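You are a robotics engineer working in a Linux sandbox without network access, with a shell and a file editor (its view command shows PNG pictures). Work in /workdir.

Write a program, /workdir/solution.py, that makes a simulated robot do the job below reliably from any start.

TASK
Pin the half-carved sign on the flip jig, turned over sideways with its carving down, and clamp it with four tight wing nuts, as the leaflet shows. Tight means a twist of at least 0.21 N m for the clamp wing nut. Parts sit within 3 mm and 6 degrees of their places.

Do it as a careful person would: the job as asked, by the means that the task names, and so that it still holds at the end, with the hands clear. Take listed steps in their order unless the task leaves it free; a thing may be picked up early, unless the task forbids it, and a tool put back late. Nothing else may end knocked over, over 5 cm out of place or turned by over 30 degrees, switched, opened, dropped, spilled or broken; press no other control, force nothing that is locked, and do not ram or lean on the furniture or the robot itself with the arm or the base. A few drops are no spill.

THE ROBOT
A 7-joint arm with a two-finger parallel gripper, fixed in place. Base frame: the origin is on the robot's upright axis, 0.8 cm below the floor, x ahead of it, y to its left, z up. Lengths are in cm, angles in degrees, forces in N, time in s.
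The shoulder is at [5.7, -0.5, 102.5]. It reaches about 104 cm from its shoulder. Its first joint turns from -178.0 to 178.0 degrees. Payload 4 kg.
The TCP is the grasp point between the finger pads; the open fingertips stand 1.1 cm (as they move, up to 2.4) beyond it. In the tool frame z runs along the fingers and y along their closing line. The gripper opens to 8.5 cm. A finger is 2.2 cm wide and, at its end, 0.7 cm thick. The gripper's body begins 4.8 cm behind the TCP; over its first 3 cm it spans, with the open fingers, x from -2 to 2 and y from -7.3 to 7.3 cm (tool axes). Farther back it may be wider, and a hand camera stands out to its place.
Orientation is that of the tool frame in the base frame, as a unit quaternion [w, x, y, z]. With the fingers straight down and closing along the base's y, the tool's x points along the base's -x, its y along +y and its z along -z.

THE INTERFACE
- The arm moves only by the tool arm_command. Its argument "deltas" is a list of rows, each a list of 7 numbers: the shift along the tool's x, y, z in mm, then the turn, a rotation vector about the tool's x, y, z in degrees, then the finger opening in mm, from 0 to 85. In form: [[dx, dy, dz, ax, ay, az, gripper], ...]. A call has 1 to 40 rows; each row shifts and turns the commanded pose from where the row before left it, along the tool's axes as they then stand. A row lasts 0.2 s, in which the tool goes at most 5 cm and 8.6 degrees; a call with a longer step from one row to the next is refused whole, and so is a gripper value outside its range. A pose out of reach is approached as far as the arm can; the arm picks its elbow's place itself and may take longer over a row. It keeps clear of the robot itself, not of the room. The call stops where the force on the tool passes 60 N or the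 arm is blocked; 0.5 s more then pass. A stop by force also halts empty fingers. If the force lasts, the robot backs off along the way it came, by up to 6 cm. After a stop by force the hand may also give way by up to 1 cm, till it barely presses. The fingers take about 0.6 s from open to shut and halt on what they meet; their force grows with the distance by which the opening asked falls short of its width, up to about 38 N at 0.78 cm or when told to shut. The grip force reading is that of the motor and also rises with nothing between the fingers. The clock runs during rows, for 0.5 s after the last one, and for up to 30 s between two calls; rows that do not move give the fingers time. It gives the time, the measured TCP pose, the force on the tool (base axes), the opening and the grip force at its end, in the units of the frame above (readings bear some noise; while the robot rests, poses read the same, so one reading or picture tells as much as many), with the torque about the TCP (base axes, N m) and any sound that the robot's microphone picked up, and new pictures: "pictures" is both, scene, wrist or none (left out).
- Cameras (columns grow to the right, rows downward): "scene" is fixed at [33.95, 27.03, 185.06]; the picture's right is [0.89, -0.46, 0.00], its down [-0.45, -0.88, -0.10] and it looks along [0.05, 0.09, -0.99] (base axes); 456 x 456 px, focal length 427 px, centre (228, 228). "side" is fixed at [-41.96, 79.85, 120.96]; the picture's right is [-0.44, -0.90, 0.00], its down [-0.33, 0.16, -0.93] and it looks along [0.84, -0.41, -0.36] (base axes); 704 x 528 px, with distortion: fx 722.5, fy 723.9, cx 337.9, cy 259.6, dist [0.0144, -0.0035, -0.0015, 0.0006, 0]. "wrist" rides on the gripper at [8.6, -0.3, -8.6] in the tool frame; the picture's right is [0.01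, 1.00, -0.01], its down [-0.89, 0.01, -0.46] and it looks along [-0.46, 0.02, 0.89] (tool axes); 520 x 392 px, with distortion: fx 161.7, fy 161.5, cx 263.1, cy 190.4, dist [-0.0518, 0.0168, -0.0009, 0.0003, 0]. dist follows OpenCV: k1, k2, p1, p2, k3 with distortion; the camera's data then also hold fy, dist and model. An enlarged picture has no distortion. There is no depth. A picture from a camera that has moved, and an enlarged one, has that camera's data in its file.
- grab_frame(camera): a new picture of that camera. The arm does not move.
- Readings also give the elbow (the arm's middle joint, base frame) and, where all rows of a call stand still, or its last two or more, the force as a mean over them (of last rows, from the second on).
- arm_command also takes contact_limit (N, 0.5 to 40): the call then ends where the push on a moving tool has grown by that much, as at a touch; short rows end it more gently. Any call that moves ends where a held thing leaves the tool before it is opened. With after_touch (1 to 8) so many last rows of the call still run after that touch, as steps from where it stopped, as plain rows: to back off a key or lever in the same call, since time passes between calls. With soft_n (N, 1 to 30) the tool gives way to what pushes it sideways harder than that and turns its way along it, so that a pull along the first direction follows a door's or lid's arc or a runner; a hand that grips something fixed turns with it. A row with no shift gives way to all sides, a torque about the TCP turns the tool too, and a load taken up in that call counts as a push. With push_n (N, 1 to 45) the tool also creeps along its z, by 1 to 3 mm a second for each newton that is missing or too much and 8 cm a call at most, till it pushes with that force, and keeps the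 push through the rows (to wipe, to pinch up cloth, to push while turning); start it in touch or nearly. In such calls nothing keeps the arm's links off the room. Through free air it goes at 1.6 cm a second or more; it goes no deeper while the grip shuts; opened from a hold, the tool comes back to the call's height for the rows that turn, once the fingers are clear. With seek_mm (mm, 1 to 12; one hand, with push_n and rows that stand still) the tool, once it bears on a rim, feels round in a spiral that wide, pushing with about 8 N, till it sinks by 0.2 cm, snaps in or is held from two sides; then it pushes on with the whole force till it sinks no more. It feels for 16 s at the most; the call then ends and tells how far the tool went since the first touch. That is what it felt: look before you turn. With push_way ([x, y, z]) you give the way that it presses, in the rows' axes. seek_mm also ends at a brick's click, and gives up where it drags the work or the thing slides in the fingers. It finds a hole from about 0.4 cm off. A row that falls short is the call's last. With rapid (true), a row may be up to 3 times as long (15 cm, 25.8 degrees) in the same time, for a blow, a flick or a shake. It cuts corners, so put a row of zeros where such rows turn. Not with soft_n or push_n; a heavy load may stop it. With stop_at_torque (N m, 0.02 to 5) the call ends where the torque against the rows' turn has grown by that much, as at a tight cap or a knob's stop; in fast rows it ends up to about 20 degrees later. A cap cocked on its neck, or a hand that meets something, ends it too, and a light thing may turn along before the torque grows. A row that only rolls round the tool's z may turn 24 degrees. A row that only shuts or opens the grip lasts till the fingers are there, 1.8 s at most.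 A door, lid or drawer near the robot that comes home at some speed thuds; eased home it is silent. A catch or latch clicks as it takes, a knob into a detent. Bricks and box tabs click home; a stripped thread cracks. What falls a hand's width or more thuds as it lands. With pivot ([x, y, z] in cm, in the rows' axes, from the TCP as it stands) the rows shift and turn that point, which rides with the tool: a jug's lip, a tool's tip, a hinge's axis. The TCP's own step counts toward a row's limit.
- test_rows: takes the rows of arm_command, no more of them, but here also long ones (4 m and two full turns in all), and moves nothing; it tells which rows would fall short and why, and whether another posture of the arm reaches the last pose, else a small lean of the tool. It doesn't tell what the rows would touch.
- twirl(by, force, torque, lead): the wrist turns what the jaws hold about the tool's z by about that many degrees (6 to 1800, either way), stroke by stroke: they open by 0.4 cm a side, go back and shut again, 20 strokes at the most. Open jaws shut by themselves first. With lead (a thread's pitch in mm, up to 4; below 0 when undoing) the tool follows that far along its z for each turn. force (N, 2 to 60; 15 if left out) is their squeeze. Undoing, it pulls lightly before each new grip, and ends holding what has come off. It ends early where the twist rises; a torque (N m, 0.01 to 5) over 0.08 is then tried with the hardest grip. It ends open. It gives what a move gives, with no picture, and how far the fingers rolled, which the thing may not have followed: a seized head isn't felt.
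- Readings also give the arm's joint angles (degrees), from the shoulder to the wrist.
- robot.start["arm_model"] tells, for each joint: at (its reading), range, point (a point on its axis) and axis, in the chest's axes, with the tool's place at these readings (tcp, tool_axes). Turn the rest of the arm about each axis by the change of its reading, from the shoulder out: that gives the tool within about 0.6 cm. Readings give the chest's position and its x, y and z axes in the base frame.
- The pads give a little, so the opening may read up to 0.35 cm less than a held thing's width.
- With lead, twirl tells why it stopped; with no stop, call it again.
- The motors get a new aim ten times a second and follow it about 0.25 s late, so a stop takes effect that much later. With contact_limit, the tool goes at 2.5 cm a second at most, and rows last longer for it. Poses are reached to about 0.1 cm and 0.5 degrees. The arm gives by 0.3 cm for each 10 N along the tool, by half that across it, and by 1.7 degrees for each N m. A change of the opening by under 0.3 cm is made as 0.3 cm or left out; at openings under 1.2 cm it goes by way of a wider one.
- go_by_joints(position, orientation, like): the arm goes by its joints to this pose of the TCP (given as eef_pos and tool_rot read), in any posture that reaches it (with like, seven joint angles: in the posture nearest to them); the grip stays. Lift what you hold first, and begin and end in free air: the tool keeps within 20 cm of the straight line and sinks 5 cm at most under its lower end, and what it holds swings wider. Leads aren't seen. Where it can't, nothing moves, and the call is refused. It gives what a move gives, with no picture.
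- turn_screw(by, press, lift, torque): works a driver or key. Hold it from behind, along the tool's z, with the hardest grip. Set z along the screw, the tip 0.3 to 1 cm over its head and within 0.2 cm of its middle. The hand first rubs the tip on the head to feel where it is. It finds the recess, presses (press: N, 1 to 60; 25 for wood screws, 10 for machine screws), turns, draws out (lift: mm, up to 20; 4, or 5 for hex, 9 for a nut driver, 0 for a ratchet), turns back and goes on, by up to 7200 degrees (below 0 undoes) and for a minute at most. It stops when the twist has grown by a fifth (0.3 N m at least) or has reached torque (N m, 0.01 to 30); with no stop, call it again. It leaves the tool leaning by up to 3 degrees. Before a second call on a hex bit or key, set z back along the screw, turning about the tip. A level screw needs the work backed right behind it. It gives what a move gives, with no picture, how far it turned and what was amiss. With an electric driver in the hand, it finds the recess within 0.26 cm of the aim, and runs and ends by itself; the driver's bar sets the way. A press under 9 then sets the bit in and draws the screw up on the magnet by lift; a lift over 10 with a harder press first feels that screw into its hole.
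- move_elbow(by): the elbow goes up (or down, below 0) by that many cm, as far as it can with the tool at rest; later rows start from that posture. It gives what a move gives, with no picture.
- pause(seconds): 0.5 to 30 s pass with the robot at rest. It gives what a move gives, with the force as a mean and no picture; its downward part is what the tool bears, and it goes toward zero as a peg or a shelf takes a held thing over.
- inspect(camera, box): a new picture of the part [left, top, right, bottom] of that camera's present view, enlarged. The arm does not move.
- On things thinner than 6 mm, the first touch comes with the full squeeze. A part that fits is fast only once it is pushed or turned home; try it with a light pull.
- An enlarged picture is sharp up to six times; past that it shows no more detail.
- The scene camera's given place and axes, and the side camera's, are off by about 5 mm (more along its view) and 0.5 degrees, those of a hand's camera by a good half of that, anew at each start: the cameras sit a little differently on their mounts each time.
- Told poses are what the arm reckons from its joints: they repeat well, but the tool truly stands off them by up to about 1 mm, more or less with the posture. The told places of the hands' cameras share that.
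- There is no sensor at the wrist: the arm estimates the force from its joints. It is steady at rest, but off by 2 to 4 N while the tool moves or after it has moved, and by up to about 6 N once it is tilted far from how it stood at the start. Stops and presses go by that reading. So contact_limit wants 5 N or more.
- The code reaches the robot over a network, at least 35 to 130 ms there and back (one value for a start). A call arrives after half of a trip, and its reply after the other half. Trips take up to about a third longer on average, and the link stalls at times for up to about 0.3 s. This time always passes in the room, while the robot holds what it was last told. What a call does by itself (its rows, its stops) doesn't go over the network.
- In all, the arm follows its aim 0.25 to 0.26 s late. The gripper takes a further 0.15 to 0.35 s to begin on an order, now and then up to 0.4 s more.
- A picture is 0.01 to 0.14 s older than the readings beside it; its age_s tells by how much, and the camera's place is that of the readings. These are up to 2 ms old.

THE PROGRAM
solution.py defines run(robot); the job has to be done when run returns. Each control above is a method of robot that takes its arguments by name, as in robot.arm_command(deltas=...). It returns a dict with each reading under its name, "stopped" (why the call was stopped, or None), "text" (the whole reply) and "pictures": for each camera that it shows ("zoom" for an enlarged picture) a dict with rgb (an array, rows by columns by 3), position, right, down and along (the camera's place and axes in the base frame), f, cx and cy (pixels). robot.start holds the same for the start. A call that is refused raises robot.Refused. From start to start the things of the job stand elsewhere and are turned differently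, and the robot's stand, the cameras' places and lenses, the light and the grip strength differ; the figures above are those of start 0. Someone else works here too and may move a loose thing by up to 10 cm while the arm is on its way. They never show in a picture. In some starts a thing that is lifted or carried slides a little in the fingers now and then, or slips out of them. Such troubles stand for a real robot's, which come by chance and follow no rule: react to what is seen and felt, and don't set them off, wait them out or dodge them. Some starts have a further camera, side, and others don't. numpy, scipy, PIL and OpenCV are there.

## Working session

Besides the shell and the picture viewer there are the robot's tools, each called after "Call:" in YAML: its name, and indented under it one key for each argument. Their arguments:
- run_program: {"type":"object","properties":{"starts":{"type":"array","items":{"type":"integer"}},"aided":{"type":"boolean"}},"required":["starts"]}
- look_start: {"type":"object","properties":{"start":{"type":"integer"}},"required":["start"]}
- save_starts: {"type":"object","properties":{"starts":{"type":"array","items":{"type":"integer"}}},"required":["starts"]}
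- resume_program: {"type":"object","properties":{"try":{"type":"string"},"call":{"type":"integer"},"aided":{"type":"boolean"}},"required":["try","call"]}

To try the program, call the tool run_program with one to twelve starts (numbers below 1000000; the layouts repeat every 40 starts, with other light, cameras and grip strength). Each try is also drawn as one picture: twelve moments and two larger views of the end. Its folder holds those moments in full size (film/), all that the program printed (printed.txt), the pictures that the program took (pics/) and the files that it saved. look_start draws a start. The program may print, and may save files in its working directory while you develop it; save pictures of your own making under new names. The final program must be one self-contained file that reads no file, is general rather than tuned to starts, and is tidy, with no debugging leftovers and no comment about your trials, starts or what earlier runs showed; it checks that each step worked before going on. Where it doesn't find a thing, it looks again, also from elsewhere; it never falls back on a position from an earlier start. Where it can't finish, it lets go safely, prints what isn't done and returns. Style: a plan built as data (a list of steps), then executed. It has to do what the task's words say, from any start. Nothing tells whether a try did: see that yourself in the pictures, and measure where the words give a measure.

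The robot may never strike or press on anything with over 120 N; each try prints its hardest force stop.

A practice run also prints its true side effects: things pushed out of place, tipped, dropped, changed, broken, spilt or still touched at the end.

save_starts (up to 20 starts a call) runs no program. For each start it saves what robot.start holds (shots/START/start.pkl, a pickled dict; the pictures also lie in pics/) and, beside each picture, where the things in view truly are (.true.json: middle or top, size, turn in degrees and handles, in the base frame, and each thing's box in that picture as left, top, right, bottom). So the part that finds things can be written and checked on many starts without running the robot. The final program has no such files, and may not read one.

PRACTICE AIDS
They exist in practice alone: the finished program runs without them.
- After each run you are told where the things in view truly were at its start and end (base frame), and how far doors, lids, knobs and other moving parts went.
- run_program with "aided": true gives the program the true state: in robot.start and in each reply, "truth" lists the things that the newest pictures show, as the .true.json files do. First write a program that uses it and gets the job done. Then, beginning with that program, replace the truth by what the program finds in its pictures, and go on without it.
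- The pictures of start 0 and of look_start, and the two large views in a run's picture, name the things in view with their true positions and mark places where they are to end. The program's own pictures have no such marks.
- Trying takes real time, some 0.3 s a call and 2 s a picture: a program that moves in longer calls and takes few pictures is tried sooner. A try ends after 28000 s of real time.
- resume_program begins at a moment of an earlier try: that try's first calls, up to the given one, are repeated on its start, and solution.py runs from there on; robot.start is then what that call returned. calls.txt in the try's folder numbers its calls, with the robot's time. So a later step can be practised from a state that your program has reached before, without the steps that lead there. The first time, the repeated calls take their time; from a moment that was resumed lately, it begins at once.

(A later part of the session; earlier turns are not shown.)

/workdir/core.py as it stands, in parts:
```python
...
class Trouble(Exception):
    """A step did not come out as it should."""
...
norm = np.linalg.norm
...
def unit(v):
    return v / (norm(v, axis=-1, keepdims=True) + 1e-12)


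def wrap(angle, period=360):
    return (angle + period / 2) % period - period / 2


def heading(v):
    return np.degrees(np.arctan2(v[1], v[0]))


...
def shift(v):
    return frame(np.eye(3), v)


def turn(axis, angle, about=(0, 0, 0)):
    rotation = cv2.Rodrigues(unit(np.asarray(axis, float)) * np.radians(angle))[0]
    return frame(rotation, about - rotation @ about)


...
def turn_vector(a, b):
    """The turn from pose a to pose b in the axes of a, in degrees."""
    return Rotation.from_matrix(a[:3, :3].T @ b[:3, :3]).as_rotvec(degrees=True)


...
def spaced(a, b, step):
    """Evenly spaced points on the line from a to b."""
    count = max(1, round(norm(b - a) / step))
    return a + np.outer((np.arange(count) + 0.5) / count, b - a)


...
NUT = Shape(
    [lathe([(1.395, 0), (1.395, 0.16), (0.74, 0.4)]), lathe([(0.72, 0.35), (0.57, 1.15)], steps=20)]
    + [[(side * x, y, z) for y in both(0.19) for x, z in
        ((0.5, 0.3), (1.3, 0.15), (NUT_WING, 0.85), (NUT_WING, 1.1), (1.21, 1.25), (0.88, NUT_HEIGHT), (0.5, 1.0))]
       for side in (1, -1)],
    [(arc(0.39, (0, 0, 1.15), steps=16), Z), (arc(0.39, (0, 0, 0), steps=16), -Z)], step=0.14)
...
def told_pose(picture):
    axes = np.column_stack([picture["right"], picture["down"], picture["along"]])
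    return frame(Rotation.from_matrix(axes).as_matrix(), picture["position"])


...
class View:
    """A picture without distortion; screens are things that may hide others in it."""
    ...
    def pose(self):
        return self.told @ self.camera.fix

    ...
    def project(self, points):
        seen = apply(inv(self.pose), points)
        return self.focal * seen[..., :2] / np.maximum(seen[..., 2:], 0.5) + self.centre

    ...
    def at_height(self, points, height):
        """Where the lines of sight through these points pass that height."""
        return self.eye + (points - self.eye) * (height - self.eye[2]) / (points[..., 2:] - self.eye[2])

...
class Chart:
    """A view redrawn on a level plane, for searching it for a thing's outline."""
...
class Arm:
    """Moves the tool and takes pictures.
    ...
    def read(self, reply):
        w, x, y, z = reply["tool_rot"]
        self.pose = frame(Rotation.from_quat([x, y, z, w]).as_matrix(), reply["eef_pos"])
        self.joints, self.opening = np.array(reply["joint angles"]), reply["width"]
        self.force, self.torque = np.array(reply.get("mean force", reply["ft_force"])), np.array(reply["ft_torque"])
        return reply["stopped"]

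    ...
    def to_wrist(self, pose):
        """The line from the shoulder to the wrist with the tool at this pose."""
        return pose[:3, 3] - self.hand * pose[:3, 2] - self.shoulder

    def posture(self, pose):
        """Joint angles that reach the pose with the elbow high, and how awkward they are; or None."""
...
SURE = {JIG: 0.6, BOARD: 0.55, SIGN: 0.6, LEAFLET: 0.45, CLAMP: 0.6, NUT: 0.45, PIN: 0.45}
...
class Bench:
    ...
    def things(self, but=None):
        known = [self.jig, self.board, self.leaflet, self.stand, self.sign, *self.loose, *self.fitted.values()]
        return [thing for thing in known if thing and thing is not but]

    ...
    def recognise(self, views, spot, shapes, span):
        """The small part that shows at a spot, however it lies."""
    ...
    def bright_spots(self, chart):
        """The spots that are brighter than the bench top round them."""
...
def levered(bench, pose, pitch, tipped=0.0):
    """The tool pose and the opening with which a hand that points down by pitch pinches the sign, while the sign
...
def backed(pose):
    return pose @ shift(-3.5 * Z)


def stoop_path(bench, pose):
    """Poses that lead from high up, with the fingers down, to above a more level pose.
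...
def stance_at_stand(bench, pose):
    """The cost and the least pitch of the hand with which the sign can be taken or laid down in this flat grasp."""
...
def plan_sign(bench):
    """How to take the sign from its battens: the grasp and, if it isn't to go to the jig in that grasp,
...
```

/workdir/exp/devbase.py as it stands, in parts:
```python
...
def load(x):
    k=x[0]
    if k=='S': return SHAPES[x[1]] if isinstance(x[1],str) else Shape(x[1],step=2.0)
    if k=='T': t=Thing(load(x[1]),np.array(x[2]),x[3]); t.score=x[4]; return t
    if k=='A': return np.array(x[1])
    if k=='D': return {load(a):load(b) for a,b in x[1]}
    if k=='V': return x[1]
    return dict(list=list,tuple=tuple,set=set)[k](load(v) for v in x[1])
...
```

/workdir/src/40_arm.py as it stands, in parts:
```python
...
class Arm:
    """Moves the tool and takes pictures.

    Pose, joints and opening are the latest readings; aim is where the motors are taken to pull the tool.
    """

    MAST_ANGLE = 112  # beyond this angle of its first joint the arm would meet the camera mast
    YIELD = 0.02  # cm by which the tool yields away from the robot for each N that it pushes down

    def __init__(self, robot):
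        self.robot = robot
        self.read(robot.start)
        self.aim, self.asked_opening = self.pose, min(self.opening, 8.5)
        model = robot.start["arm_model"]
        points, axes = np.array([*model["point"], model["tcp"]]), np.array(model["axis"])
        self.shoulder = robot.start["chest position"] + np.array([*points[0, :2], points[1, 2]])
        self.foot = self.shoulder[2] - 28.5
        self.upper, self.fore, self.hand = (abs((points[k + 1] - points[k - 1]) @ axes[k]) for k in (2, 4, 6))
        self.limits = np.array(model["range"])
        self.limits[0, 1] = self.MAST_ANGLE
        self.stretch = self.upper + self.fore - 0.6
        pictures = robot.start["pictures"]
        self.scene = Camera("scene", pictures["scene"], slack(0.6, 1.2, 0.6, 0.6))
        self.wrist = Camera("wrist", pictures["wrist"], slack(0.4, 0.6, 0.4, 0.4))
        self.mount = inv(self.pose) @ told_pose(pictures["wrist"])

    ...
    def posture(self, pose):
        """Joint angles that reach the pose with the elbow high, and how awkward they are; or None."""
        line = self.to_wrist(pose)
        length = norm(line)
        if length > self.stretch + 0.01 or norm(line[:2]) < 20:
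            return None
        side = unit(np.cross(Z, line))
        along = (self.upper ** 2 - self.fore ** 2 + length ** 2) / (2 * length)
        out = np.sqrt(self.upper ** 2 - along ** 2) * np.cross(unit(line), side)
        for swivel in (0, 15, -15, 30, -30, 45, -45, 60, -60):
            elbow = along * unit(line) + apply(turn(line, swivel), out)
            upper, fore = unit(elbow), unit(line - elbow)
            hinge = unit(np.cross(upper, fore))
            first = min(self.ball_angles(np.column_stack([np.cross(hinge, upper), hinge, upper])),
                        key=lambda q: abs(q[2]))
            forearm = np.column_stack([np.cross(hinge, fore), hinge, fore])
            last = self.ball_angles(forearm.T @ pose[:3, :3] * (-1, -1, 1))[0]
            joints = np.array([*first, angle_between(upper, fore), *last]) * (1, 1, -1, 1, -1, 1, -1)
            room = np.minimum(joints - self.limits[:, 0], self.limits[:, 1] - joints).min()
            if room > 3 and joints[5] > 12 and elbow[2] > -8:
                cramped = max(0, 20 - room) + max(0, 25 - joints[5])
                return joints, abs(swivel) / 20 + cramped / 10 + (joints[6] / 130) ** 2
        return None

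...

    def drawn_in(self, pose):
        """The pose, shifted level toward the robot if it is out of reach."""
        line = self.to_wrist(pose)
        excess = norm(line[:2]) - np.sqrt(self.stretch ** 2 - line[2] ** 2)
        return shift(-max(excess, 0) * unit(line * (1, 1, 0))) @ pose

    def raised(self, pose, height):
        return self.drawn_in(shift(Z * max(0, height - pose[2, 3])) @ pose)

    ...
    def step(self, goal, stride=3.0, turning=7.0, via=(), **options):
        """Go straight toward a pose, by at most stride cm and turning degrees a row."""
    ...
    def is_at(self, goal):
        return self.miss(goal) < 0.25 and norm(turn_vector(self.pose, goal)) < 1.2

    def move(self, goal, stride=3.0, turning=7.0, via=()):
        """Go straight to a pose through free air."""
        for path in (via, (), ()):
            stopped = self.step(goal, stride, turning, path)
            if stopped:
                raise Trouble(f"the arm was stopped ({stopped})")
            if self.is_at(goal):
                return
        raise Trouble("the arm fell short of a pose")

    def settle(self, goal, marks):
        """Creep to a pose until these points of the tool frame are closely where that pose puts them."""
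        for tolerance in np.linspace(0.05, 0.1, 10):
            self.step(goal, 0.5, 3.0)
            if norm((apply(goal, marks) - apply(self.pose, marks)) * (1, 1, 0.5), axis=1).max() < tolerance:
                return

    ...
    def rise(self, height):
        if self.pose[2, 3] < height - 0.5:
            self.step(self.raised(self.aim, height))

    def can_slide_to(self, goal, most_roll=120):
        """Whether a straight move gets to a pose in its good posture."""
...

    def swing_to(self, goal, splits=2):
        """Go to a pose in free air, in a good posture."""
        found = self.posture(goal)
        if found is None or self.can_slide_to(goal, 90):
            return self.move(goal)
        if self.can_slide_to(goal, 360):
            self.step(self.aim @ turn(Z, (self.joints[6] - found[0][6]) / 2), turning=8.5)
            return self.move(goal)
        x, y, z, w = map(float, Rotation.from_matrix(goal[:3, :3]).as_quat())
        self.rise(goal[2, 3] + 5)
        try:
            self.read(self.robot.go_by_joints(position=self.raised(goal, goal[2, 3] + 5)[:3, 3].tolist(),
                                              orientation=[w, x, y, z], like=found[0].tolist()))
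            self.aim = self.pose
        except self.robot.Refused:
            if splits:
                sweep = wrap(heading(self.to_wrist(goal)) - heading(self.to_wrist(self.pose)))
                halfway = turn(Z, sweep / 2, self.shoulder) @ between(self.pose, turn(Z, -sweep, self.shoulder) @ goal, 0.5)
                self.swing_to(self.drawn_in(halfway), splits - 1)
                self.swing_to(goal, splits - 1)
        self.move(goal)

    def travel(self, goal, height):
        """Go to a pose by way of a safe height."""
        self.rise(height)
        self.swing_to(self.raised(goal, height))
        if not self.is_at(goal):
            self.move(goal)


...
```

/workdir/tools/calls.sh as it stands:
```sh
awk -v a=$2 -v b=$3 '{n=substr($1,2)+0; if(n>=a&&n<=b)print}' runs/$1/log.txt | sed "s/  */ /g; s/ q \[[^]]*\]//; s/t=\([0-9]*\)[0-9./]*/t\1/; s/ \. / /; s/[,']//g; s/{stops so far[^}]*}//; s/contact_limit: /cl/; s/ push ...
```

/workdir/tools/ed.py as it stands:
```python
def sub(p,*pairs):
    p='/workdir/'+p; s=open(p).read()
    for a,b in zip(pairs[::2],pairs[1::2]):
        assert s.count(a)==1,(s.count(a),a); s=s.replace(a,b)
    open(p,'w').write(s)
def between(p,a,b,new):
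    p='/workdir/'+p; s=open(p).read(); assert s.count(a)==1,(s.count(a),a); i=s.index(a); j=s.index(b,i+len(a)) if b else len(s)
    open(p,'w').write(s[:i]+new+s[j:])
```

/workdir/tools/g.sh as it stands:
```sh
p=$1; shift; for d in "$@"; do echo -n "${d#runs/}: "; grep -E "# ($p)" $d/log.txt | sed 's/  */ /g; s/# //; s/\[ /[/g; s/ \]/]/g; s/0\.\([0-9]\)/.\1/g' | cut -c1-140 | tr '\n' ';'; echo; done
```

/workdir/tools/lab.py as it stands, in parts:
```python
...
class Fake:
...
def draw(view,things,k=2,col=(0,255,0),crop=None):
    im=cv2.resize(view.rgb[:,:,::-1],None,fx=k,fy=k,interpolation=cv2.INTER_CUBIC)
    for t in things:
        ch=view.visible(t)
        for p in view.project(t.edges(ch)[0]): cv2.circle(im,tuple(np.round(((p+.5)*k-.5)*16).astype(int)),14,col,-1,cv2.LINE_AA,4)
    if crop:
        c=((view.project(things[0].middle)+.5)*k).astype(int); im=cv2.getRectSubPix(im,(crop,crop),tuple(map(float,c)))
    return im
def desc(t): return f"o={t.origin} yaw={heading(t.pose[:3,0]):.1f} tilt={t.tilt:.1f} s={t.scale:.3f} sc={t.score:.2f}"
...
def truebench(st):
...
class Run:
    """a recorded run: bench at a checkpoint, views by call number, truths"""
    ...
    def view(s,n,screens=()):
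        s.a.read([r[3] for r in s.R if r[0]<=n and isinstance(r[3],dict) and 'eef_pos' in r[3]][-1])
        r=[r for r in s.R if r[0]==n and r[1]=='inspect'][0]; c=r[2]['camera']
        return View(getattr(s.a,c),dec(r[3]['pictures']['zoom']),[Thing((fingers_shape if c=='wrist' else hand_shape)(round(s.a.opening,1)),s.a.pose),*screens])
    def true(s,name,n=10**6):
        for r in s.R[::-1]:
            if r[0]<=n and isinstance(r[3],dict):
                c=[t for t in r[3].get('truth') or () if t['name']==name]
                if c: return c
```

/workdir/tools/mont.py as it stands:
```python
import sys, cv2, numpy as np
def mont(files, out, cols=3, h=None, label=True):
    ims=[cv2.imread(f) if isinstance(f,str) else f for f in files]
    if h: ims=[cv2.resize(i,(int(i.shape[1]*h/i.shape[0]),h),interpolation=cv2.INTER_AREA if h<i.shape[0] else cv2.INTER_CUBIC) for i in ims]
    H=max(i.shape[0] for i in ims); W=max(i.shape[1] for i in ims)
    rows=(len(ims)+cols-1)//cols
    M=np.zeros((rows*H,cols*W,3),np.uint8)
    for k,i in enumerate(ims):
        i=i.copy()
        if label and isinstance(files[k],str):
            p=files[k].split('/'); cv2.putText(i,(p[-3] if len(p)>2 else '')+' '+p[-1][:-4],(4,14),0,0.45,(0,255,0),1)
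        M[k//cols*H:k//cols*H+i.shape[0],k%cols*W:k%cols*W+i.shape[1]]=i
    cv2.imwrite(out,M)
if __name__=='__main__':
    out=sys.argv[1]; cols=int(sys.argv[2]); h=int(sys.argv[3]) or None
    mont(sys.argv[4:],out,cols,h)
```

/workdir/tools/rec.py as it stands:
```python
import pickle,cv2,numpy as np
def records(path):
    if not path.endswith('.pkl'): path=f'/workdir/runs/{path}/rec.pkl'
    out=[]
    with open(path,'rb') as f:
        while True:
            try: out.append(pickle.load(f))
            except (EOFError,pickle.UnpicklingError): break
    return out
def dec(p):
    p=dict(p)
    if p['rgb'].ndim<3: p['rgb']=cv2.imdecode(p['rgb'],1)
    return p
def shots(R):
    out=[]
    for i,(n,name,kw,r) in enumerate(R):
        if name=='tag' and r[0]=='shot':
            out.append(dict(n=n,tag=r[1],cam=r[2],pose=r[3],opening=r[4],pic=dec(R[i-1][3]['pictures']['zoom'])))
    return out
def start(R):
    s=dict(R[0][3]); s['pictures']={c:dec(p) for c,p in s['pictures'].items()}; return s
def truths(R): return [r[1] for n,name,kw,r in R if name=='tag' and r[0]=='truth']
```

```bash
cd /workdir && cat > /tmp/a.py <<'E'
exec(open('/workdir/tools/lab.py').read())
r=Run('027_start1',436); a=r.a; b=r.b
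for rec in r.R:
    if rec[0] in (433,434,435,436) and rec[1]=='arm_command':
        a.read(rec[3]); print(rec[0],a.pose[:3,3],'z',a.pose[:3,2],'x',a.pose[:3,0],'wrist',a.to_wrist(a.pose),'elbow',rec[3]['elbow']); print(rec[3]['text'][-330:] if rec[0]==434 else '')
print(a.shoulder,a.upper,a.fore,a.hand,a.limits)
print(desc(b.sign),desc(b.stand),desc(b.jig),desc(b.leaflet),desc(b.board),sep='\n')
g,t=plan_sign(b); pose=b.sign.pose@g; pitch=stance_at_stand(b,pose)[1]; pinch,w=levered(b,pose,pitch); above=shift(5*Z)@backed(pinch)
for p in stoop_path(b,above)+[above,backed(pinch),pinch]: print(p[:3,3],p[:3,2],a.to_wrist(p),a.posture(p)[0].round())
E
python3 /tmp/a.py; grep -h "robot.s body" runs/*/log.txt | sed "s/  */ /g; s/ M \[[^]]*\]//; s/ F \[[^]]*\]//; s/[,']//g" | cut -c1-110 | sort | uniq | head -30; ls *.md notes* 2>/dev/null
```

```text
433 [ 14.26  53.37 109.5 ] z [-0.003 -0.001 -1.   ] x [-0.753  0.658  0.001] wrist [ 8.34  53.396 37.98 ] elbow [13.9, 22.1, 137.38]

434 [13.18 46.56 98.31] z [ 0.601  0.698 -0.39 ] x [-0.757  0.654  0.004] wrist [-11.416  24.961   7.923] elbow [7.2, 21.01, 138.92]
4, -67.2]
elbow: [7.2, 21.01, 138.92]
out of reach, approached as far as the arm can: row 16 (row 16: the arm would meet the robot's body; short by 0.8 cm and 2.0 degrees)
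joints allow a turn about the tool's z of: [110.0, -20.0]
chest position: [0.01, 0.01, 102.48]
chest axes: [[1.0, 0.0, 0.0], [0.0, 1.0, 0.0], [0.0, 0.0, 1.0]]
435 [13.22 46.55 98.16] z [ 0.602  0.696 -0.391] x [-0.756  0.655  0.002] wrist [-11.418  25.003   7.801] elbow [7.19, 21.2, 138.79]

436 [13.22 46.55 98.15] z [ 0.602  0.696 -0.391] x [-0.756  0.655  0.002] wrist [-11.418  25.003   7.791] elbow [7.19, 21.2, 138.79]

[  6.     0.01 102.47] 42.076004000000005 31.442848 30.950129999999998 [[-175.  112.]
 [-126.  126.]
 [-175.  175.]
 [   2.  145.]
 [-175.  175.]
 [-117.  117.]
 [-175.  175.]]
o=[21.731 57.001 81.137] yaw=-86.1 tilt=0.0 s=1.041 sc=0.97
o=[21.731 57.001 74.481] yaw=-47.7 tilt=0.0 s=1.000 sc=0.00
o=[38.175 37.734 80.375] yaw=-49.2 tilt=0.0 s=1.041 sc=0.00
o=[61.069 45.919 74.304] yaw=-47.7 tilt=0.0 s=1.000 sc=0.86
o=[59.505 19.555 76.251] yaw=-51.3 tilt=0.0 s=1.041 sc=0.83
[ 14.29   53.37  109.481] [ 0.  0. -1.] [ 8.29  53.36  37.961] [81. 33. -0. 53.  0. 95. 58.]
[ 14.084  52.044 109.006] [ 0.148  0.169 -0.974] [ 3.502 46.791 36.693] [86. 22. -0. 73.  8. 75. 52.]
[ 13.878  50.717 107.608] [ 0.288  0.33  -0.899] [-1.05  40.491 32.956] [91. 14. -0. 91. 21. 57. 39.]
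[ 13.672  49.391 105.358] [ 0.414  0.474 -0.777] [-5.145 34.714 26.941] [ 98.  10.  -0. 108.  44.  44.  13.]
[ 13.465  48.064 102.37 ] [ 0.519  0.593 -0.616] [-8.583 29.69  18.955] [106.  12.  -0. 123.  79.  43. -28.]
[13.259 46.738 98.799] [ 0.596  0.682 -0.423] [-11.199  25.606   9.409] [ 88.  26. -33. 136. 103.  72. -63.]
[13.053 45.412 94.827] [ 0.644  0.737 -0.208] [-12.868  22.606  -1.208] [104.  46. -21. 142. 109.  94. -91.]
[13.053 45.412 87.12 ] [ 0.644  0.737 -0.208] [-12.868  22.606  -8.916] [ 107.   62.  -16.  139.  112.   99. -103.]
[13.053 45.412 82.12 ] [ 0.644  0.737 -0.208] [-12.868  22.606 -13.916] [ 108.   71.  -14.  136.  113.  101. -108.]
[15.306 47.99  81.392] [ 0.644  0.737 -0.208] [-10.615  25.184 -14.643] [ 101.   71.  -14.  133.  120.  102. -103.]
[23] . arm 1 {contact_limit: 6} t=41.4/24 [-34.04 47.34 94.55] w 8.0 q [110 61 -67 51 54 92 -26] {out of reach
[434] . arm 22 t=567.0/600 [13.18 46.56 98.31] w 2.79 q [88 30 -34 136 106 77 -67] {out of reach approached as
[435] . arm 5 t=567.9/601 [13.22 46.55 98.16] w 2.79 q [89 31 -34 136 106 78 -67] {out of reach approached as 
[436] . arm 5 t=568.7/601 [13.22 46.55 98.15] w 2.79 q [89 31 -34 136 106 78 -67] {out of reach approached as 
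[438] . arm 7 t=571.9/603 [13.19 46.55 100.19] w 3.81 q [86 28 -37 135 104 76 -63] {out of reach approached as
[439] . arm 13 t=572.8/603 [13.17 46.57 99.48] w 3.81 q [86 29 -37 135 104 77 -64] {out of reach approached as
[440] . arm 1 t=573.6/604 [13.19 46.55 99.59] w 3.81 q [86 29 -37 135 104 77 -64] {out of reach approached as 
[441] . arm 3 t=574.4/604 [13.19 46.55 99.58] w 3.81 q [86 29 -37 135 104 77 -64] {out of reach approached as 
[456] . arm 22 t=607.5/633 [13.2 46.48 98.19] w 2.79 q [88 31 -35 136 106 78 -67] {out of reach approached as 
[457] . arm 5 t=608.3/633 [13.23 46.47 98.18] w 2.79 q [88 31 -35 136 106 78 -67] {out of reach approached as 
[458] . arm 5 t=609.1/634 [13.23 46.47 98.19] w 2.79 q [88 31 -35 136 106 78 -67] {out of reach approached as 
[460] . arm 7 t=611.8/635 [13.24 46.45 99.45] w 3.81 q [87 28 -36 136 104 76 -64] {out of reach approached as 
[461] . arm 13 t=612.6/635 [13.24 46.43 99.09] w 3.81 q [88 29 -35 136 104 77 -65] {out of reach approached as
[462] . arm 1 t=613.5/636 [13.25 46.44 99.11] w 3.81 q [88 29 -35 136 104 77 -65] {out of reach approached as 
[463] . arm 3 t=614.3/636 [13.25 46.44 99.11] w 3.81 q [88 29 -35 136 104 77 -65] {out of reach approached as 
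[478] . arm 22 t=647.4/660 [13.19 46.55 98.21] w 2.79 q [81 35 -45 136 106 85 -66] {out of reach approached as
[479] . arm 5 t=648.2/661 [13.22 46.55 98.2] w 2.79 q [81 35 -45 136 106 85 -66] {out of reach approached as f
[480] . arm 5 t=649.0/661 [13.23 46.55 98.21] w 2.79 q [81 35 -45 136 106 85 -66] {out of reach approached as 
[482] . arm 7 t=651.3/662 [13.23 46.55 98.21] w 3.81 q [81 35 -45 136 106 85 -66] {out of reach approached as 
[498] . arm 22 t=686.8/686 [13.24 46.58 98.26] w 2.79 q [88 31 -35 136 106 78 -67] {out of reach approached as
[499] . arm 5 t=687.7/687 [13.24 46.56 98.13] w 2.79 q [88 31 -35 136 106 78 -67] {out of reach approached as 
[4] # would fall short: row 19 20 21 22 23 24 25 26 27 28 29 30 (row 19: the arm would meet the robots body; s
[500] . arm 5 t=688.5/687 [13.25 46.56 98.13] w 2.79 q [88 31 -35 136 106 78 -67] {out of reach approached as 
[502] . arm 7 t=691.7/689 [13.23 46.51 100.14] w 3.81 q [86 28 -37 135 103 76 -63] {out of reach approached as
[503] . arm 13 t=692.6/689 [13.25 46.5 99.31] w 3.81 q [86 29 -37 135 104 78 -64] {out of reach approached as 
[504] . arm 1 t=693.4/690 [13.25 46.51 99.35] w 3.81 q [86 29 -37 135 104 77 -64] {out of reach approached as 
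[505] . arm 3 t=694.2/690 [13.25 46.51 99.34] w 3.81 q [86 29 -37 135 104 77 -64] {out of reach approached as 
[520] . arm 22 t=726.6/714 [13.23 46.47 98.19] w 2.79 q [87 31 -36 136 106 79 -67] {out of reach approached as
[521] . arm 5 t=727.4/714 [13.26 46.48 98.18] w 2.79 q [87 31 -36 136 105 79 -67] {out of reach approached as 
[522] . arm 5 t=728.2/715 [13.26 46.48 98.19] w 2.79 q [87 31 -36 136 105 79 -67] {out of reach approached as 
```

```bash
cd /workdir && ls runs/027_start1 runs/027_start1/film; ls exp tools
```

```text
runs/027_start1:
calls.txt
film
film.png
log.txt
pics
printed.txt
rec.pkl
solution.py

runs/027_start1/film:
00_0s.png
01_27s.png
02_64s.png
03_87s.png
04_128s.png
05_160s.png
06_238s.png
07_297s.png
08_408s.png
09_509s.png
10_671s.png
11_736s.png
exp:
collect.py
devbase.py
lib0.py
t_cap.py
t_clamp.py
t_mast.py
t_nut.py
t_pin.py
t_push.py
t_sign.py
t_small.py
t_spin.py
t_survey.py

tools:
callno.py
calls.sh
ed.py
g.sh
lab.py
mont.py
notes.sh
pic.py
rec.py
show.py
slips.py
track.py
truth.py
tune.py
```

View /workdir/runs/027_start1/film/10_671s.png

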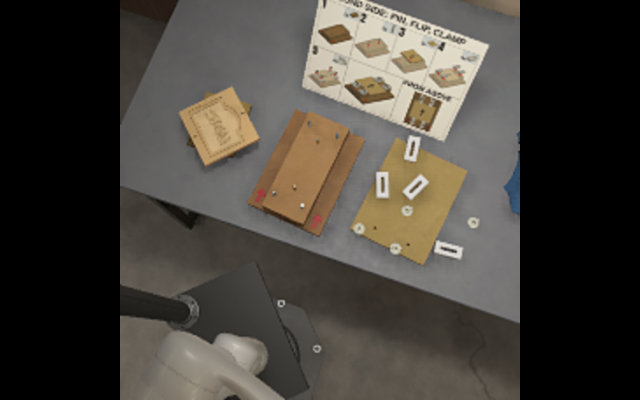

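```bash
cd /workdir && cat exp/t_mast.py; grep -l "would fall short" runs/*/log.txt | head; grep -h "#" $(grep -l "would fall short: row 19 20" runs/*/log.txt) | cut -c1-260 | head
```

```text
def run(robot):
    r=Spy(robot); a=Arm(r)
    a.travel(hand_down(a.shoulder+62*toward(85)-8*Z,85),100)
    def rows(n,d):
        out=[]; p=a.pose
        for k in range(n):
            q=turn(Z,d,a.shoulder)@p; e=inv(p)@q; out.append([*map(float,e[:3,3]*10),*map(float,turn_vector(p,q)),80]); p=q
        return out
    x=r.test_rows(deltas=rows(30,2.5)); r.note('#',x['text'][:700])
    for k in range(22):
        x=r.arm_command(deltas=rows(1,2.5),contact_limit=6); a.read(x)
        if x['stopped'] or any('reach' in k for k in x): r.note('#',x['text'][-400:]); break
    r.grab_frame(camera='scene')
runs/015_start19/log.txt
```

```bash
cd /workdir && cat > /tmp/a.py <<'E'
exec(open('/workdir/tools/lab.py').read())
r=Run('027_start1',436); a=r.a; b=r.b
p=a.scene.lens; P=told_pose(p)@a.scene.fix
for px,z in (((185,312),74),((185,312),70),((185,312),60),((185,300),74),((185,324),74),((120,300),120),((120,300),110),((120,300),100)):
    u=np.array([(px[0]-120)*456/400-228,px[1]*456/400-228,p['f']]); d=P[:3,:3]@u; print(px,P[:3,3]+d*(z-P[2,3])/d[2])
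print(P[:3,3])
import pickle
for st in range(0,20,2):
    s=pickle.load(open(f'shots/{st}/start.pkl','rb')); print(st,s['pictures']['scene']['position'])
E
python3 /tmp/a.py; grep -A3 "^\[23\]" runs/015_start19/log.txt | cut -c1-400 | head -12; grep "^\[4\]" runs/015_start19/log.txt | cut -c1-500
```

```text
(185, 312) [-4.8   16.855 74.   ]
(185, 312) [-5.652 17.452 70.   ]
(185, 312) [-7.783 18.945 60.   ]
(185, 300) [-3.748 19.669 74.   ]
(185, 324) [-5.841 14.072 74.   ]
(120, 300) [ -4.503  16.448 120.   ]
(120, 300) [ -7.64   18.623 110.   ]
(120, 300) [-10.776  20.799 100.   ]
[ 25.155  -4.126 214.562]
0 [ 33.95  27.03 185.06]
2 [ 37.12  14.22 177.5 ]
4 [  9.25  53.57 182.51]
6 [ 13.29  29.62 177.98]
8 [ 45.96   9.59 182.4 ]
10 [ 17.31  17.32 180.16]
12 [ 20.92  19.02 180.69]
14 [ 23.81  -1.77 178.13]
16 [ 17.72  19.99 181.49]
18 [ 13.24  40.2  183.57]
[23]    . arm 1 {'contact_limit': 6} t=41.4/24 [-34.04, 47.34, 94.55] F [-0.3, 0.5, -1.2] M [-0.04, -0.1, 0.09] w 8.0 q [110, 61, -67, 51, 54, 92, -26]  {'out of reach, approached as far as the arm can': "row 1 (row 1: the arm would meet the robot's body; short by 2.5 cm and 2.0 degrees)"}
[23] #  8.0
finger_force: 0.1
joint angles: [109.5, 60.7, -67.2, 51.3, 53.7, 92.3, -25.5]
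elbow: [-5.2, 34.6, 123.6]
[4] # would fall short: row 19, 20, 21, 22, 23, 24, 25, 26, 27, 28, 29, 30 (row 19: the arm would meet the robot's body; short by 2.7 cm and 3.0 degrees; another posture of the arm reaches the last pose)
```

```bash
cd /workdir && cat > /tmp/a.py <<'E'
exec(open('/workdir/tools/lab.py').read())
import pickle
ims=[]
for st in (0,1,2,8,10,14,19,6):
    s=pickle.load(open(f'shots/{st}/start.pkl','rb')); p=s['pictures']['scene']; a=Arm(Fake(s)); v=View(a.scene,p)
    im=cv2.resize(p['rgb'][:,:,::-1],None,fx=2,fy=2,interpolation=cv2.INTER_CUBIC); im=cv2.convertScaleAbs(im,alpha=1.8)
    for z in (74,90,110,130):
        c=(v.project(np.array([-4.8,16.9,z]))*2+1).astype(int); cv2.circle(im,tuple(map(int,c)),3,(0,255,0),-1)
    c=v.project(np.array([-4.8,16.9,90]))*2
    ims.append(cv2.getRectSubPix(im,(260,260),tuple(map(float,c))))
cv2.imwrite('view/m.png',np.vstack([np.hstack(ims[:4]),np.hstack(ims[4:])]))
E
python3 /tmp/a.py
```

```text
(no output)
```

View /workdir/view/m.png

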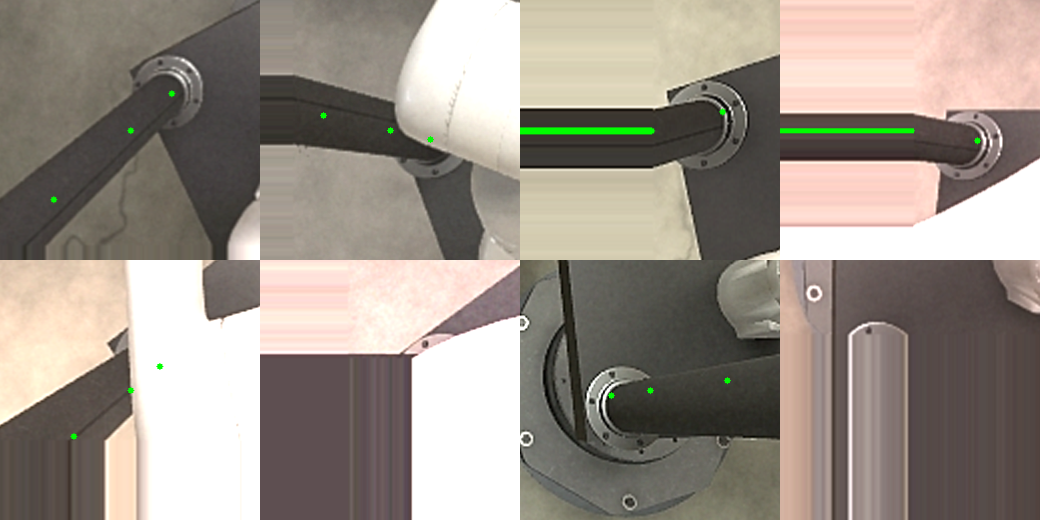

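```bash
cd /workdir && sed -n '785,790p' runs/027_start4/calls.txt | cut -c1-100; sed -n '390,396p' runs/027_start4/calls.txt | cut -c1-100; bash tools/g.sh "CHECK nut" runs/027_start4; cat tools/show.py; cat > /tmp/a.py <<'E'
exec(open('/workdir/tools/lab.py').read())
r=Run('027_start4',789)
for n in (30,395,500,789):
    print(n,[(t['centre'],t['yaw'],t['tilt']) for t in r.true('clamp wing nut',n)])
for t in r.b.loose: print(desc(t))
print(desc(r.b.board))
E
python3 /tmp/a.py
```

```text
785 1242.9 s arm_command
786 1244.2 s arm_command
787 1244.2 s inspect
788 1247.4 s arm_command
789 1247.4 s inspect
790 1250.2 s arm_command
390 581.0 s go_by_joints
391 582.2 s arm_command
392 583.3 s arm_command
393 583.4 s inspect
394 586.5 s arm_command
395 586.6 s inspect
396 589.2 s arm_command
027_start4: [368] CHECK nut sc=.72 tilt=179.1/180 ERR [.04 -.04 -.07] 90;[476] CHECK nut sc=.71 tilt=1.0/0 ERR [.03 -0. -.09] -180;[552] CHECK nut sc=.64 tilt=.0/0 ERR [-.01 -.08 -.03] 180;[562] CHECK nut sc=.73 tilt=1.2/0 ERR [.01 -.03 -.09] 1;[633] CHECK nut sc=.66 tilt=.0/0 ERR [.01 -.12 -.17] -1;[643] CHECK nut sc=.73 tilt=1.4/0 ERR [-.04 -.02 -.1] 0;[714] CHECK nut sc=.62 tilt=.0/0 ERR [-.05 -.02 -.07] 178;
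import sys; sys.path.append('/workdir/tools')
from rec import records,dec
from mont import mont
import cv2
ims=[]
for a in sys.argv[3:]:
    run,ns=a.split(':'); R={r[0]:r for r in records(run) if r[1]=='inspect'}
    for n in ns.split(','):
        n=max(k for k in R if k<=int(n)); im=dec(R[n][3]['pictures']['zoom'])['rgb'][:,:,::-1].copy(); cv2.putText(im,f'{run[9:]}:{n}',(4,20),0,.7,(0,255,0),2); ims.append(im)
mont(ims,'/workdir/view/m.png',int(sys.argv[1]),int(sys.argv[2]))
30 [([43.0, 24.3, 75.6], -154.0, 180), ([63.9, 25.4, 77.5], -85.0, 0), ([67.7, 22.8, 77.5], 10.0, 0), ([53.5, 3.5, 77.5], 62.0, 0)]
395 [([60.7, 18.2, 77.6], -89.0, 128), ([56.2, 25.3, 77.5], -86.0, 0), ([67.7, 22.8, 77.5], 10.0, 0), ([53.5, 3.5, 77.5], 62.0, 0)]
500 [([60.7, 18.2, 77.6], -89.0, 128), ([52.5, 41.4, 84.5], 171.0, 0), ([67.7, 22.8, 77.5], 10.0, 0), ([53.5, 3.5, 77.5], 62.0, 0)]
789 [([60.7, 18.2, 77.6], -89.0, 128), ([52.5, 41.3, 83.8], -44.0, 0), ([47.8, 48.0, 83.8], -31.0, 0), ([30.2, 35.5, 83.8], 149.0, 0)]
o=[51.259 27.082 76.673] yaw=67.8 tilt=113.5 s=1.082 sc=0.53
o=[58.668 18.16  76.659] yaw=-55.6 tilt=0.0 s=1.082 sc=0.84
```

```bash
cd /workdir && bash tools/calls.sh 027_start4 368 392 130; awk '$1>=717 && $1<=870 {printf "%s:%s ", $1, substr($4,1,1)}' runs/027_start4/calls.txt; python3 tools/show.py 3 300 027_start4:368,393,395,787,789,724
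```

```text
[368] # CHECK nut sc=0.72 tilt179 ERR [ 0.04 -0.04 -0.07] 90
[369] arm 2 t539 [42.99 24.2 86.44] F [-0.3 4.7 1.3] M [-0.61 -0.12 0.08] w 4.44 
[370] arm 2 t541 [42.97 24.24 91.26] F [-0.9 3.0 1.5] M [-0.53 -0.28 0.19] w 4.44 
[371] arm 10 t544 [42.99 24.23 91.28] F [-0.1 1.5 1.7] M [-0.22 -0.02 0.26] w 4.44 
[372] arm 8 t546 [45.02 20.9 91.35] F [-0.1 4.0 3.5] M [-0.93 -0.54 0.69] w 4.44 
[373] arm 4 t548 [45.01 20.88 79.66] F [-2.3 5.0 3.8] M [-0.92 -0.8 0.45] w 4.44 
[375] arm 7 {cl7} t550 [43.95 22.73 77.86] F [-0.1 4.3 3.6] M [-0.86 -0.59 0.69] w 4.44 
[376] arm 2 {cl7} t551 [43.65 23.29 77.4] F [-2.3 5.2 3.7] M [-0.94 -0.75 0.54] w 4.44 
[377] arm 2 t552 [43.66 23.27 77.41] F [-2.3 5.0 3.8] M [-0.93 -0.74 0.53] w 3.12 
[378] arm 5 t554 [43.61 23.23 79.89] F [0.5 4.7 1.5] M [-0.63 -0.43 0.72] w 3.12 
[379] arm 4 t556 [43.61 23.25 91.18] F [-0.2 3.9 3.7] M [-0.74 -0.6 0.57] w 3.12 
[380] arm 2 t557 [43.65 23.21 96.28] F [-0.7 5.1 1.1] M [-0.6 -0.43 0.62] w 3.12 
[381] go_ 0 t563 [56.83 18.18 96.2] F [-1.6 3.9 3.0] M [-0.37 -0.02 -0.33] w 3.12 
[382] arm 2 t564 [56.75 18.16 91.5] F [-1.2 4.3 2.7] M [-0.33 0.01 -0.3] w 3.12 
[383] arm 4 t566 [56.78 18.13 81.57] F [-0.5 2.1 2.6] M [-0.23 0.09 -0.08] w 3.12 
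[384] arm 9 {cl7} t568 [56.77 18.15 79.43] F [-2.8 3.2 3.4] M [-0.5 -0.03 -0.17] w 3.12 
[385] arm 2 t570 [56.77 18.15 79.42] F [-2.6 3.0 3.7] M [-0.47 0.03 -0.17] w 4.36 
[386] arm 4 t571 [54.51 18.14 82.1] F [-0.5 0.4 1.6] M [-0.07 0.0 0.04] w 4.36 
[387] arm 2 t572 [54.52 18.15 82.12] F [-0.6 0.6 1.4] M [-0.09 -0.03 0.03] w 4.36 
[388] arm 4 t574 [54.46 18.15 91.22] F [-1.2 2.4 2.9] M [-0.27 0.14 -0.17] w 4.36 
[389] arm 2 t575 [54.4 18.08 96.18] F [-2.3 3.5 1.6] M [-0.44 -0.15 -0.32] w 4.36 
[390] go_ 0 t581 [63.58 29.29 96.38] F [-0.9 2.1 0.4] M [-0.37 -0.4 0.04] w 4.36 
[391] arm 2 t582 [63.67 29.35 91.26] F [-1.5 3.4 2.2] M [-0.53 -0.39 0.2] w 4.36 
[392] arm 3 t583 [63.57 29.34 84.85] F [-0.7 2.8 1.2] M [-0.33 -0.28 0.16] w 4.36 
717:i 718:a 719:a 720:g 721:a 722:i 723:i 724:i 725:i 726:i 727:i 728:i 729:i 730:i 731:i 732:i 733:i 734:i 735:i 736:i 737:i 738:i 739:i 740:i 741:i 742:i 743:i 744:i 745:i 746:i 747:i 748:i 749:i 750:i 751:i 752:i 753:i 754:i 755:i 756:i 757:i 758:i 759:i 760:i 761:i 762:i 763:i 764:i 765:i 766:i 767:i 768:i 769:i 770:i 771:i 772:i 773:i 774:i 775:i 776:i 777:i 778:i 779:i 780:i 781:i 782:i 783:a 784:g 785:a 786:a 787:i 788:a 789:i 790:a 791:a 792:a 793:a 794:a 795:g 796:a 797:i 798:i 799:a 800:i 801:i 802:a 803:i 804:i 805:i 806:i 807:i 808:i 809:i 810:i 811:i 812:i 813:i 814:i 815:i 816:i 817:i 818:i 819:i 820:i 821:i 822:i 823:i 824:i 825:i 826:i 827:i 828:i 829:i 830:i 831:i 832:i 833:i 834:i 835:i 836:i 837:i 838:i 839:i 840:i 841:i 842:i 843:i 844:i 845:i 846:i 847:i 848:i 849:i 850:i 851:i 852:i 853:i 854:i 855:i 856:i 857:i 858:i 859:i 860:i 861:i 862:i 863:i 864:a 865:g 866:a 867:a 868:i 869:a 870:i 
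```

View /workdir/view/m.png

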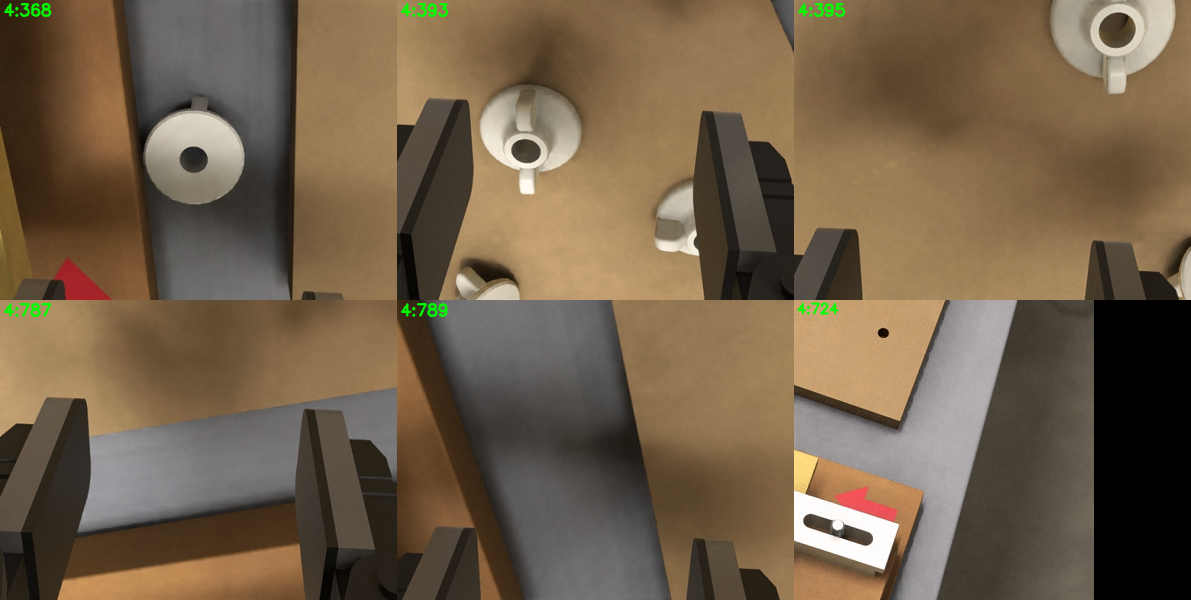

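```bash
cd /workdir && cat > /tmp/a.py <<'E'
exec(open('/workdir/tools/lab.py').read())
r=Run('027_start4',717); b=r.b
v=r.view(722); print(v.size,v.focal,v.eye)
middle=v.at_height(v.eye+v.pose[:3,2],b.level); ch=Chart(v,middle,80,0.4)
b.loose=[]
sp=list(b.bright_spots(ch)); T=np.array([60.7,18.2,77.6])
print([round(norm((v.at_height(s,77.6)-T)[:2]),1) for s in sp])
ims=[]
for n in range(723,783):
    w=r.view(n,b.things())
    if norm(w.project(T)-w.size/2)<60:
        spot=w.at_height(w.eye+w.pose[:3,:3]@np.r_[(w.size/2-w.centre),w.focal],77.6)
        t=time.time(); p=b.recognise([w],spot,[NUT],3); print(n,spot,p and desc(p),time.time()-t)
        S=SURE[NUT]; SURE[NUT]=0.1; p=b.recognise([w],spot,[NUT],3); print(p and desc(p)); SURE[NUT]=S
        ims.append(draw(w,[p],2)); ims.append(draw(w,[],2))
mont(ims[:2]+[v.rgb[:,:,::-1]],'view/m.png',3,400)
E
python3 /tmp/a.py
```

```text
[456 456] 434.9 [  9.941  53.999 183.222]
[np.float64(45.7), np.float64(24.0), np.float64(23.0), np.float64(46.5), np.float64(22.1), np.float64(44.6), np.float64(20.9), np.float64(45.8), np.float64(30.4), np.float64(49.7), np.float64(44.0), np.float64(25.5), np.float64(43.9), np.float64(21.4), np.float64(26.0), np.float64(20.4), np.float64(49.1), np.float64(46.9), np.float64(46.0), np.float64(41.5), np.float64(46.2), np.float64(27.5), np.float64(44.5), np.float64(46.2), np.float64(22.8), np.float64(45.1), np.float64(23.7), np.float64(44.6), np.float64(68.3), np.float64(21.8), np.float64(38.5), np.float64(20.3), np.float64(48.3), np.float64(51.2), np.float64(23.6), np.float64(44.1), np.float64(47.6), np.float64(32.4), np.float64(52.0), np.float64(46.5)]
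```

View /workdir/view/m.png

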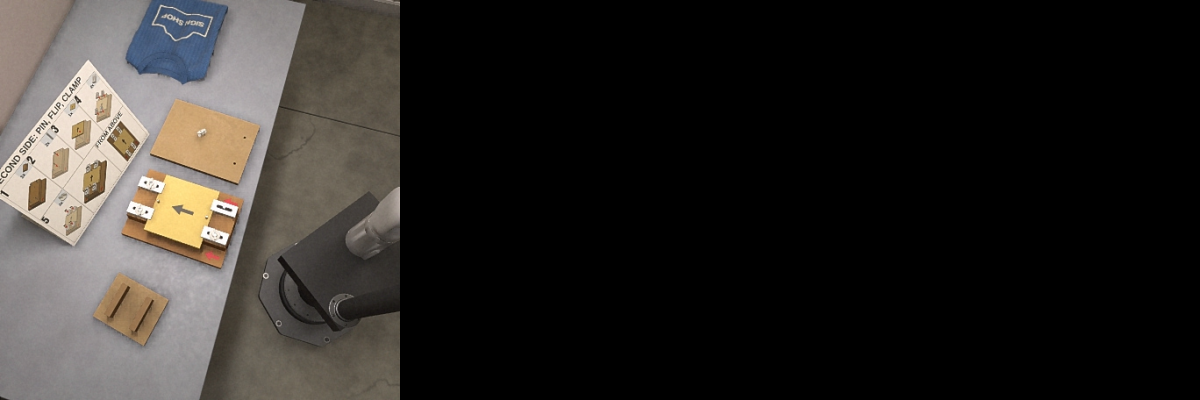

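```bash
cd /workdir && git status 2>/dev/null | head -2; cp -r src src_027; cat > /tmp/e.py <<'E'
import sys; sys.path.append('/workdir/tools')
from ed import *
sub('src/40_arm.py',
'''    MAST_ANGLE = 112  # beyond this angle of its first joint the arm would meet the camera mast
''','''    MAST = np.array([-5.5, 17.0])  # the pole on the robot's own stand
    MAST_ANGLE = 112  # beyond this angle of its first joint the upper arm would meet that pole
''',
'''            if room > 3 and joints[5] > 12 and elbow[2] > -8:
                cramped = max(0, 20 - room) + max(0, 25 - joints[5])
''','''            links = self.shoulder + np.vstack([spaced(elbow, line, 3), spaced(line, line + 20 * pose[:3, 2], 3)])
            to_mast = norm(links[:, :2] - self.MAST, axis=1).min()
            if room > 3 and joints[5] > 12 and elbow[2] > -8 and to_mast > 9.5:
                cramped = max(0, 20 - room) + max(0, 25 - joints[5]) + 5 * max(0, 13 - to_mast)
''')
between('src/40_arm.py','    def swing_to(','    def travel(','''    def slide_to(self, goal, joints):
        """Try a straight move to a pose with about these joint angles; tell whether the tool got there."""
        roll = self.joints[6] - joints[6]
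        via = [self.aim @ turn(Z, share * (roll - 60 * np.sign(roll))) for share in (0.5, 1) if abs(roll) > 90]
        return self.try_move(goal, 3.0, 8.0, via)

    def swing_to(self, goal, splits=2):
        """Go to a pose in free air, in a good posture."""
        found = self.posture(goal)
        if found is None:
            return self.move(goal)
        if self.can_slide_to(goal, 360) and self.slide_to(goal, found[0]):
            return None
        x, y, z, w = map(float, Rotation.from_matrix(goal[:3, :3]).as_quat())
        self.rise(goal[2, 3] + 5)
        try:
            self.read(self.robot.go_by_joints(position=self.raised(goal, goal[2, 3] + 5)[:3, 3].tolist(),
                                              orientation=[w, x, y, z], like=found[0].tolist()))
            self.aim = self.pose
        except self.robot.Refused:
            if splits:
                sweep = wrap(heading(self.to_wrist(goal)) - heading(self.to_wrist(self.pose)))
                halfway = turn(Z, sweep / 2, self.shoulder) @ between(self.pose, turn(Z, -sweep, self.shoulder) @ goal, 0.5)
                self.swing_to(self.drawn_in(halfway, 4), splits - 1)
                self.swing_to(goal, splits - 1)
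        return self.move(goal)

''')
between('src/40_arm.py','    def move(','    def settle(','''    def try_move(self, goal, stride, turning, via):
        """Go straight toward a pose through free air; tell whether the tool got there."""
        for path in (via, (), ()):
            stopped = self.step(goal, stride, turning, path)
            if stopped:
                raise Trouble(f"the arm was stopped ({stopped})")
            if self.is_at(goal):
                return True
        return False

    def move(self, goal, stride=3.0, turning=7.0, via=()):
        if not self.try_move(goal, stride, turning, via):
            self.out_of_reach.append(goal)
            raise Trouble("the arm fell short of a pose")

''')
sub('src/40_arm.py',
'''        self.stretch = self.upper + self.fore - 0.6
''','''        self.stretch, self.out_of_reach = self.upper + self.fore - 0.6, []
''',
'''            return None
        side = unit(np.cross(Z, line))
''','''            return None
        if any(norm((pose - bad)[:3, 3]) < 6 and norm(turn_vector(pose, bad)) < 12 for bad in self.out_of_reach):
            return None
        side = unit(np.cross(Z, line))
''',
'''    def drawn_in(self, pose):
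''','''    def drawn_in(self, pose, spare=0.0):
''','np.sqrt(self.stretch ** 2 - line[2] ** 2)','np.sqrt((self.stretch - spare) ** 2 - line[2] ** 2)')
E
python3 /tmp/e.py; cat > /tmp/a.py <<'E'
exec(open('/workdir/tools/lab.py').read())
r=Run('027_start1',436); a=r.a; b=r.b
t=time.time(); g,tt=plan_sign(b); print(time.time()-t,tt is None); pose=b.sign.pose@g; pitch=stance_at_stand(b,pose)[1]; pinch,w=levered(b,pose,pitch); above=shift(5*Z)@backed(pinch)
for p in stoop_path(b,above)[-2:]+[above,backed(pinch),pinch]: print(p[:3,3],p[:3,2],a.to_wrist(p),a.posture(p)[0].round())
import os
for st in sorted(int(x) for x in os.listdir('shots') if x.isdigit()):
    if st%40>=20: continue
    try: b=truebench(st)
    except Exception as e: print(st,'n/a',end='; '); continue
    t=time.time()
    try:
        g,tt=plan_sign(b); print(st,'direct' if tt is None else 'regrasp',stance_at_stand(b,b.sign.pose@g)[1],f'{time.time()-t:.0f}s',end='; ')
    except Trouble as e: print(st,e)
E
python3 /tmp/a.py; ls shots | tr '\n' ' '
```

```text
1.8435614109039307 False
[12.548 47.253 98.799] [ 0.706  0.569 -0.423] [-15.297  29.647   9.409] [ 80.  37. -53. 126.  94.  92. -60.]
[12.375 46.004 94.827] [ 0.762  0.614 -0.208] [-17.202  27.003  -1.208] [107.  46. -21. 131.  97.  92. -83.]
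[12.375 46.004 87.12 ] [ 0.762  0.614 -0.208] [-17.202  27.003  -8.916] [ 98.  64. -32. 129. 103. 108. -92.]
[12.375 46.004 82.12 ] [ 0.762  0.614 -0.208] [-17.202  27.003 -13.916] [100.  72. -29. 126. 105. 108. -96.]
[15.041 48.151 81.392] [ 0.762  0.614 -0.208] [-14.536  29.151 -14.643] [105.  69. -15. 124. 108.  95. -97.]
0 direct 26 1s; 1 regrasp 12 2s; 2 direct 6 1s; 3 regrasp 12 2s; 4 direct 6 1s; 5 regrasp 26 5s; 6 direct 6 1s; 7 direct 18 1s; 8 regrasp 26 2s; 9 regrasp 34 3s; 10 regrasp 18 4s; 11 regrasp 34 1s; 12 regrasp 26 4s; 13 direct 26 1s; 14 regrasp 6 3s; 15 there is no room to bring the sign to the jig
16 direct 26 1s; 17 regrasp 26 5s; 18 regrasp 6 5s; 19 regrasp 26 2s; 40 direct 26 1s; 41 regrasp 12 3s; 42 direct 6 1s; 43 regrasp 12 2s; 44 direct 6 1s; 45 regrasp 26 4s; 46 direct 6 1s; 47 direct 18 1s; 48 regrasp 26 3s; 49 regrasp 34 3s; 50 regrasp 18 4s; 51 regrasp 34 1s; 52 regrasp 26 4s; 53 direct 26 1s; 54 regrasp 6 3s; 55 there is no room to bring the sign to the jig
56 direct 26 1s; 57 regrasp 26 5s; 58 regrasp 6 5s; 59 regrasp 26 2s; 0 1 10 11 12 13 14 15 16 17 18 19 2 3 4 40 41 42 43 44 45 46 47 48 49 5 50 51 52 53 54 55 56 57 58 59 6 7 8 9 
```

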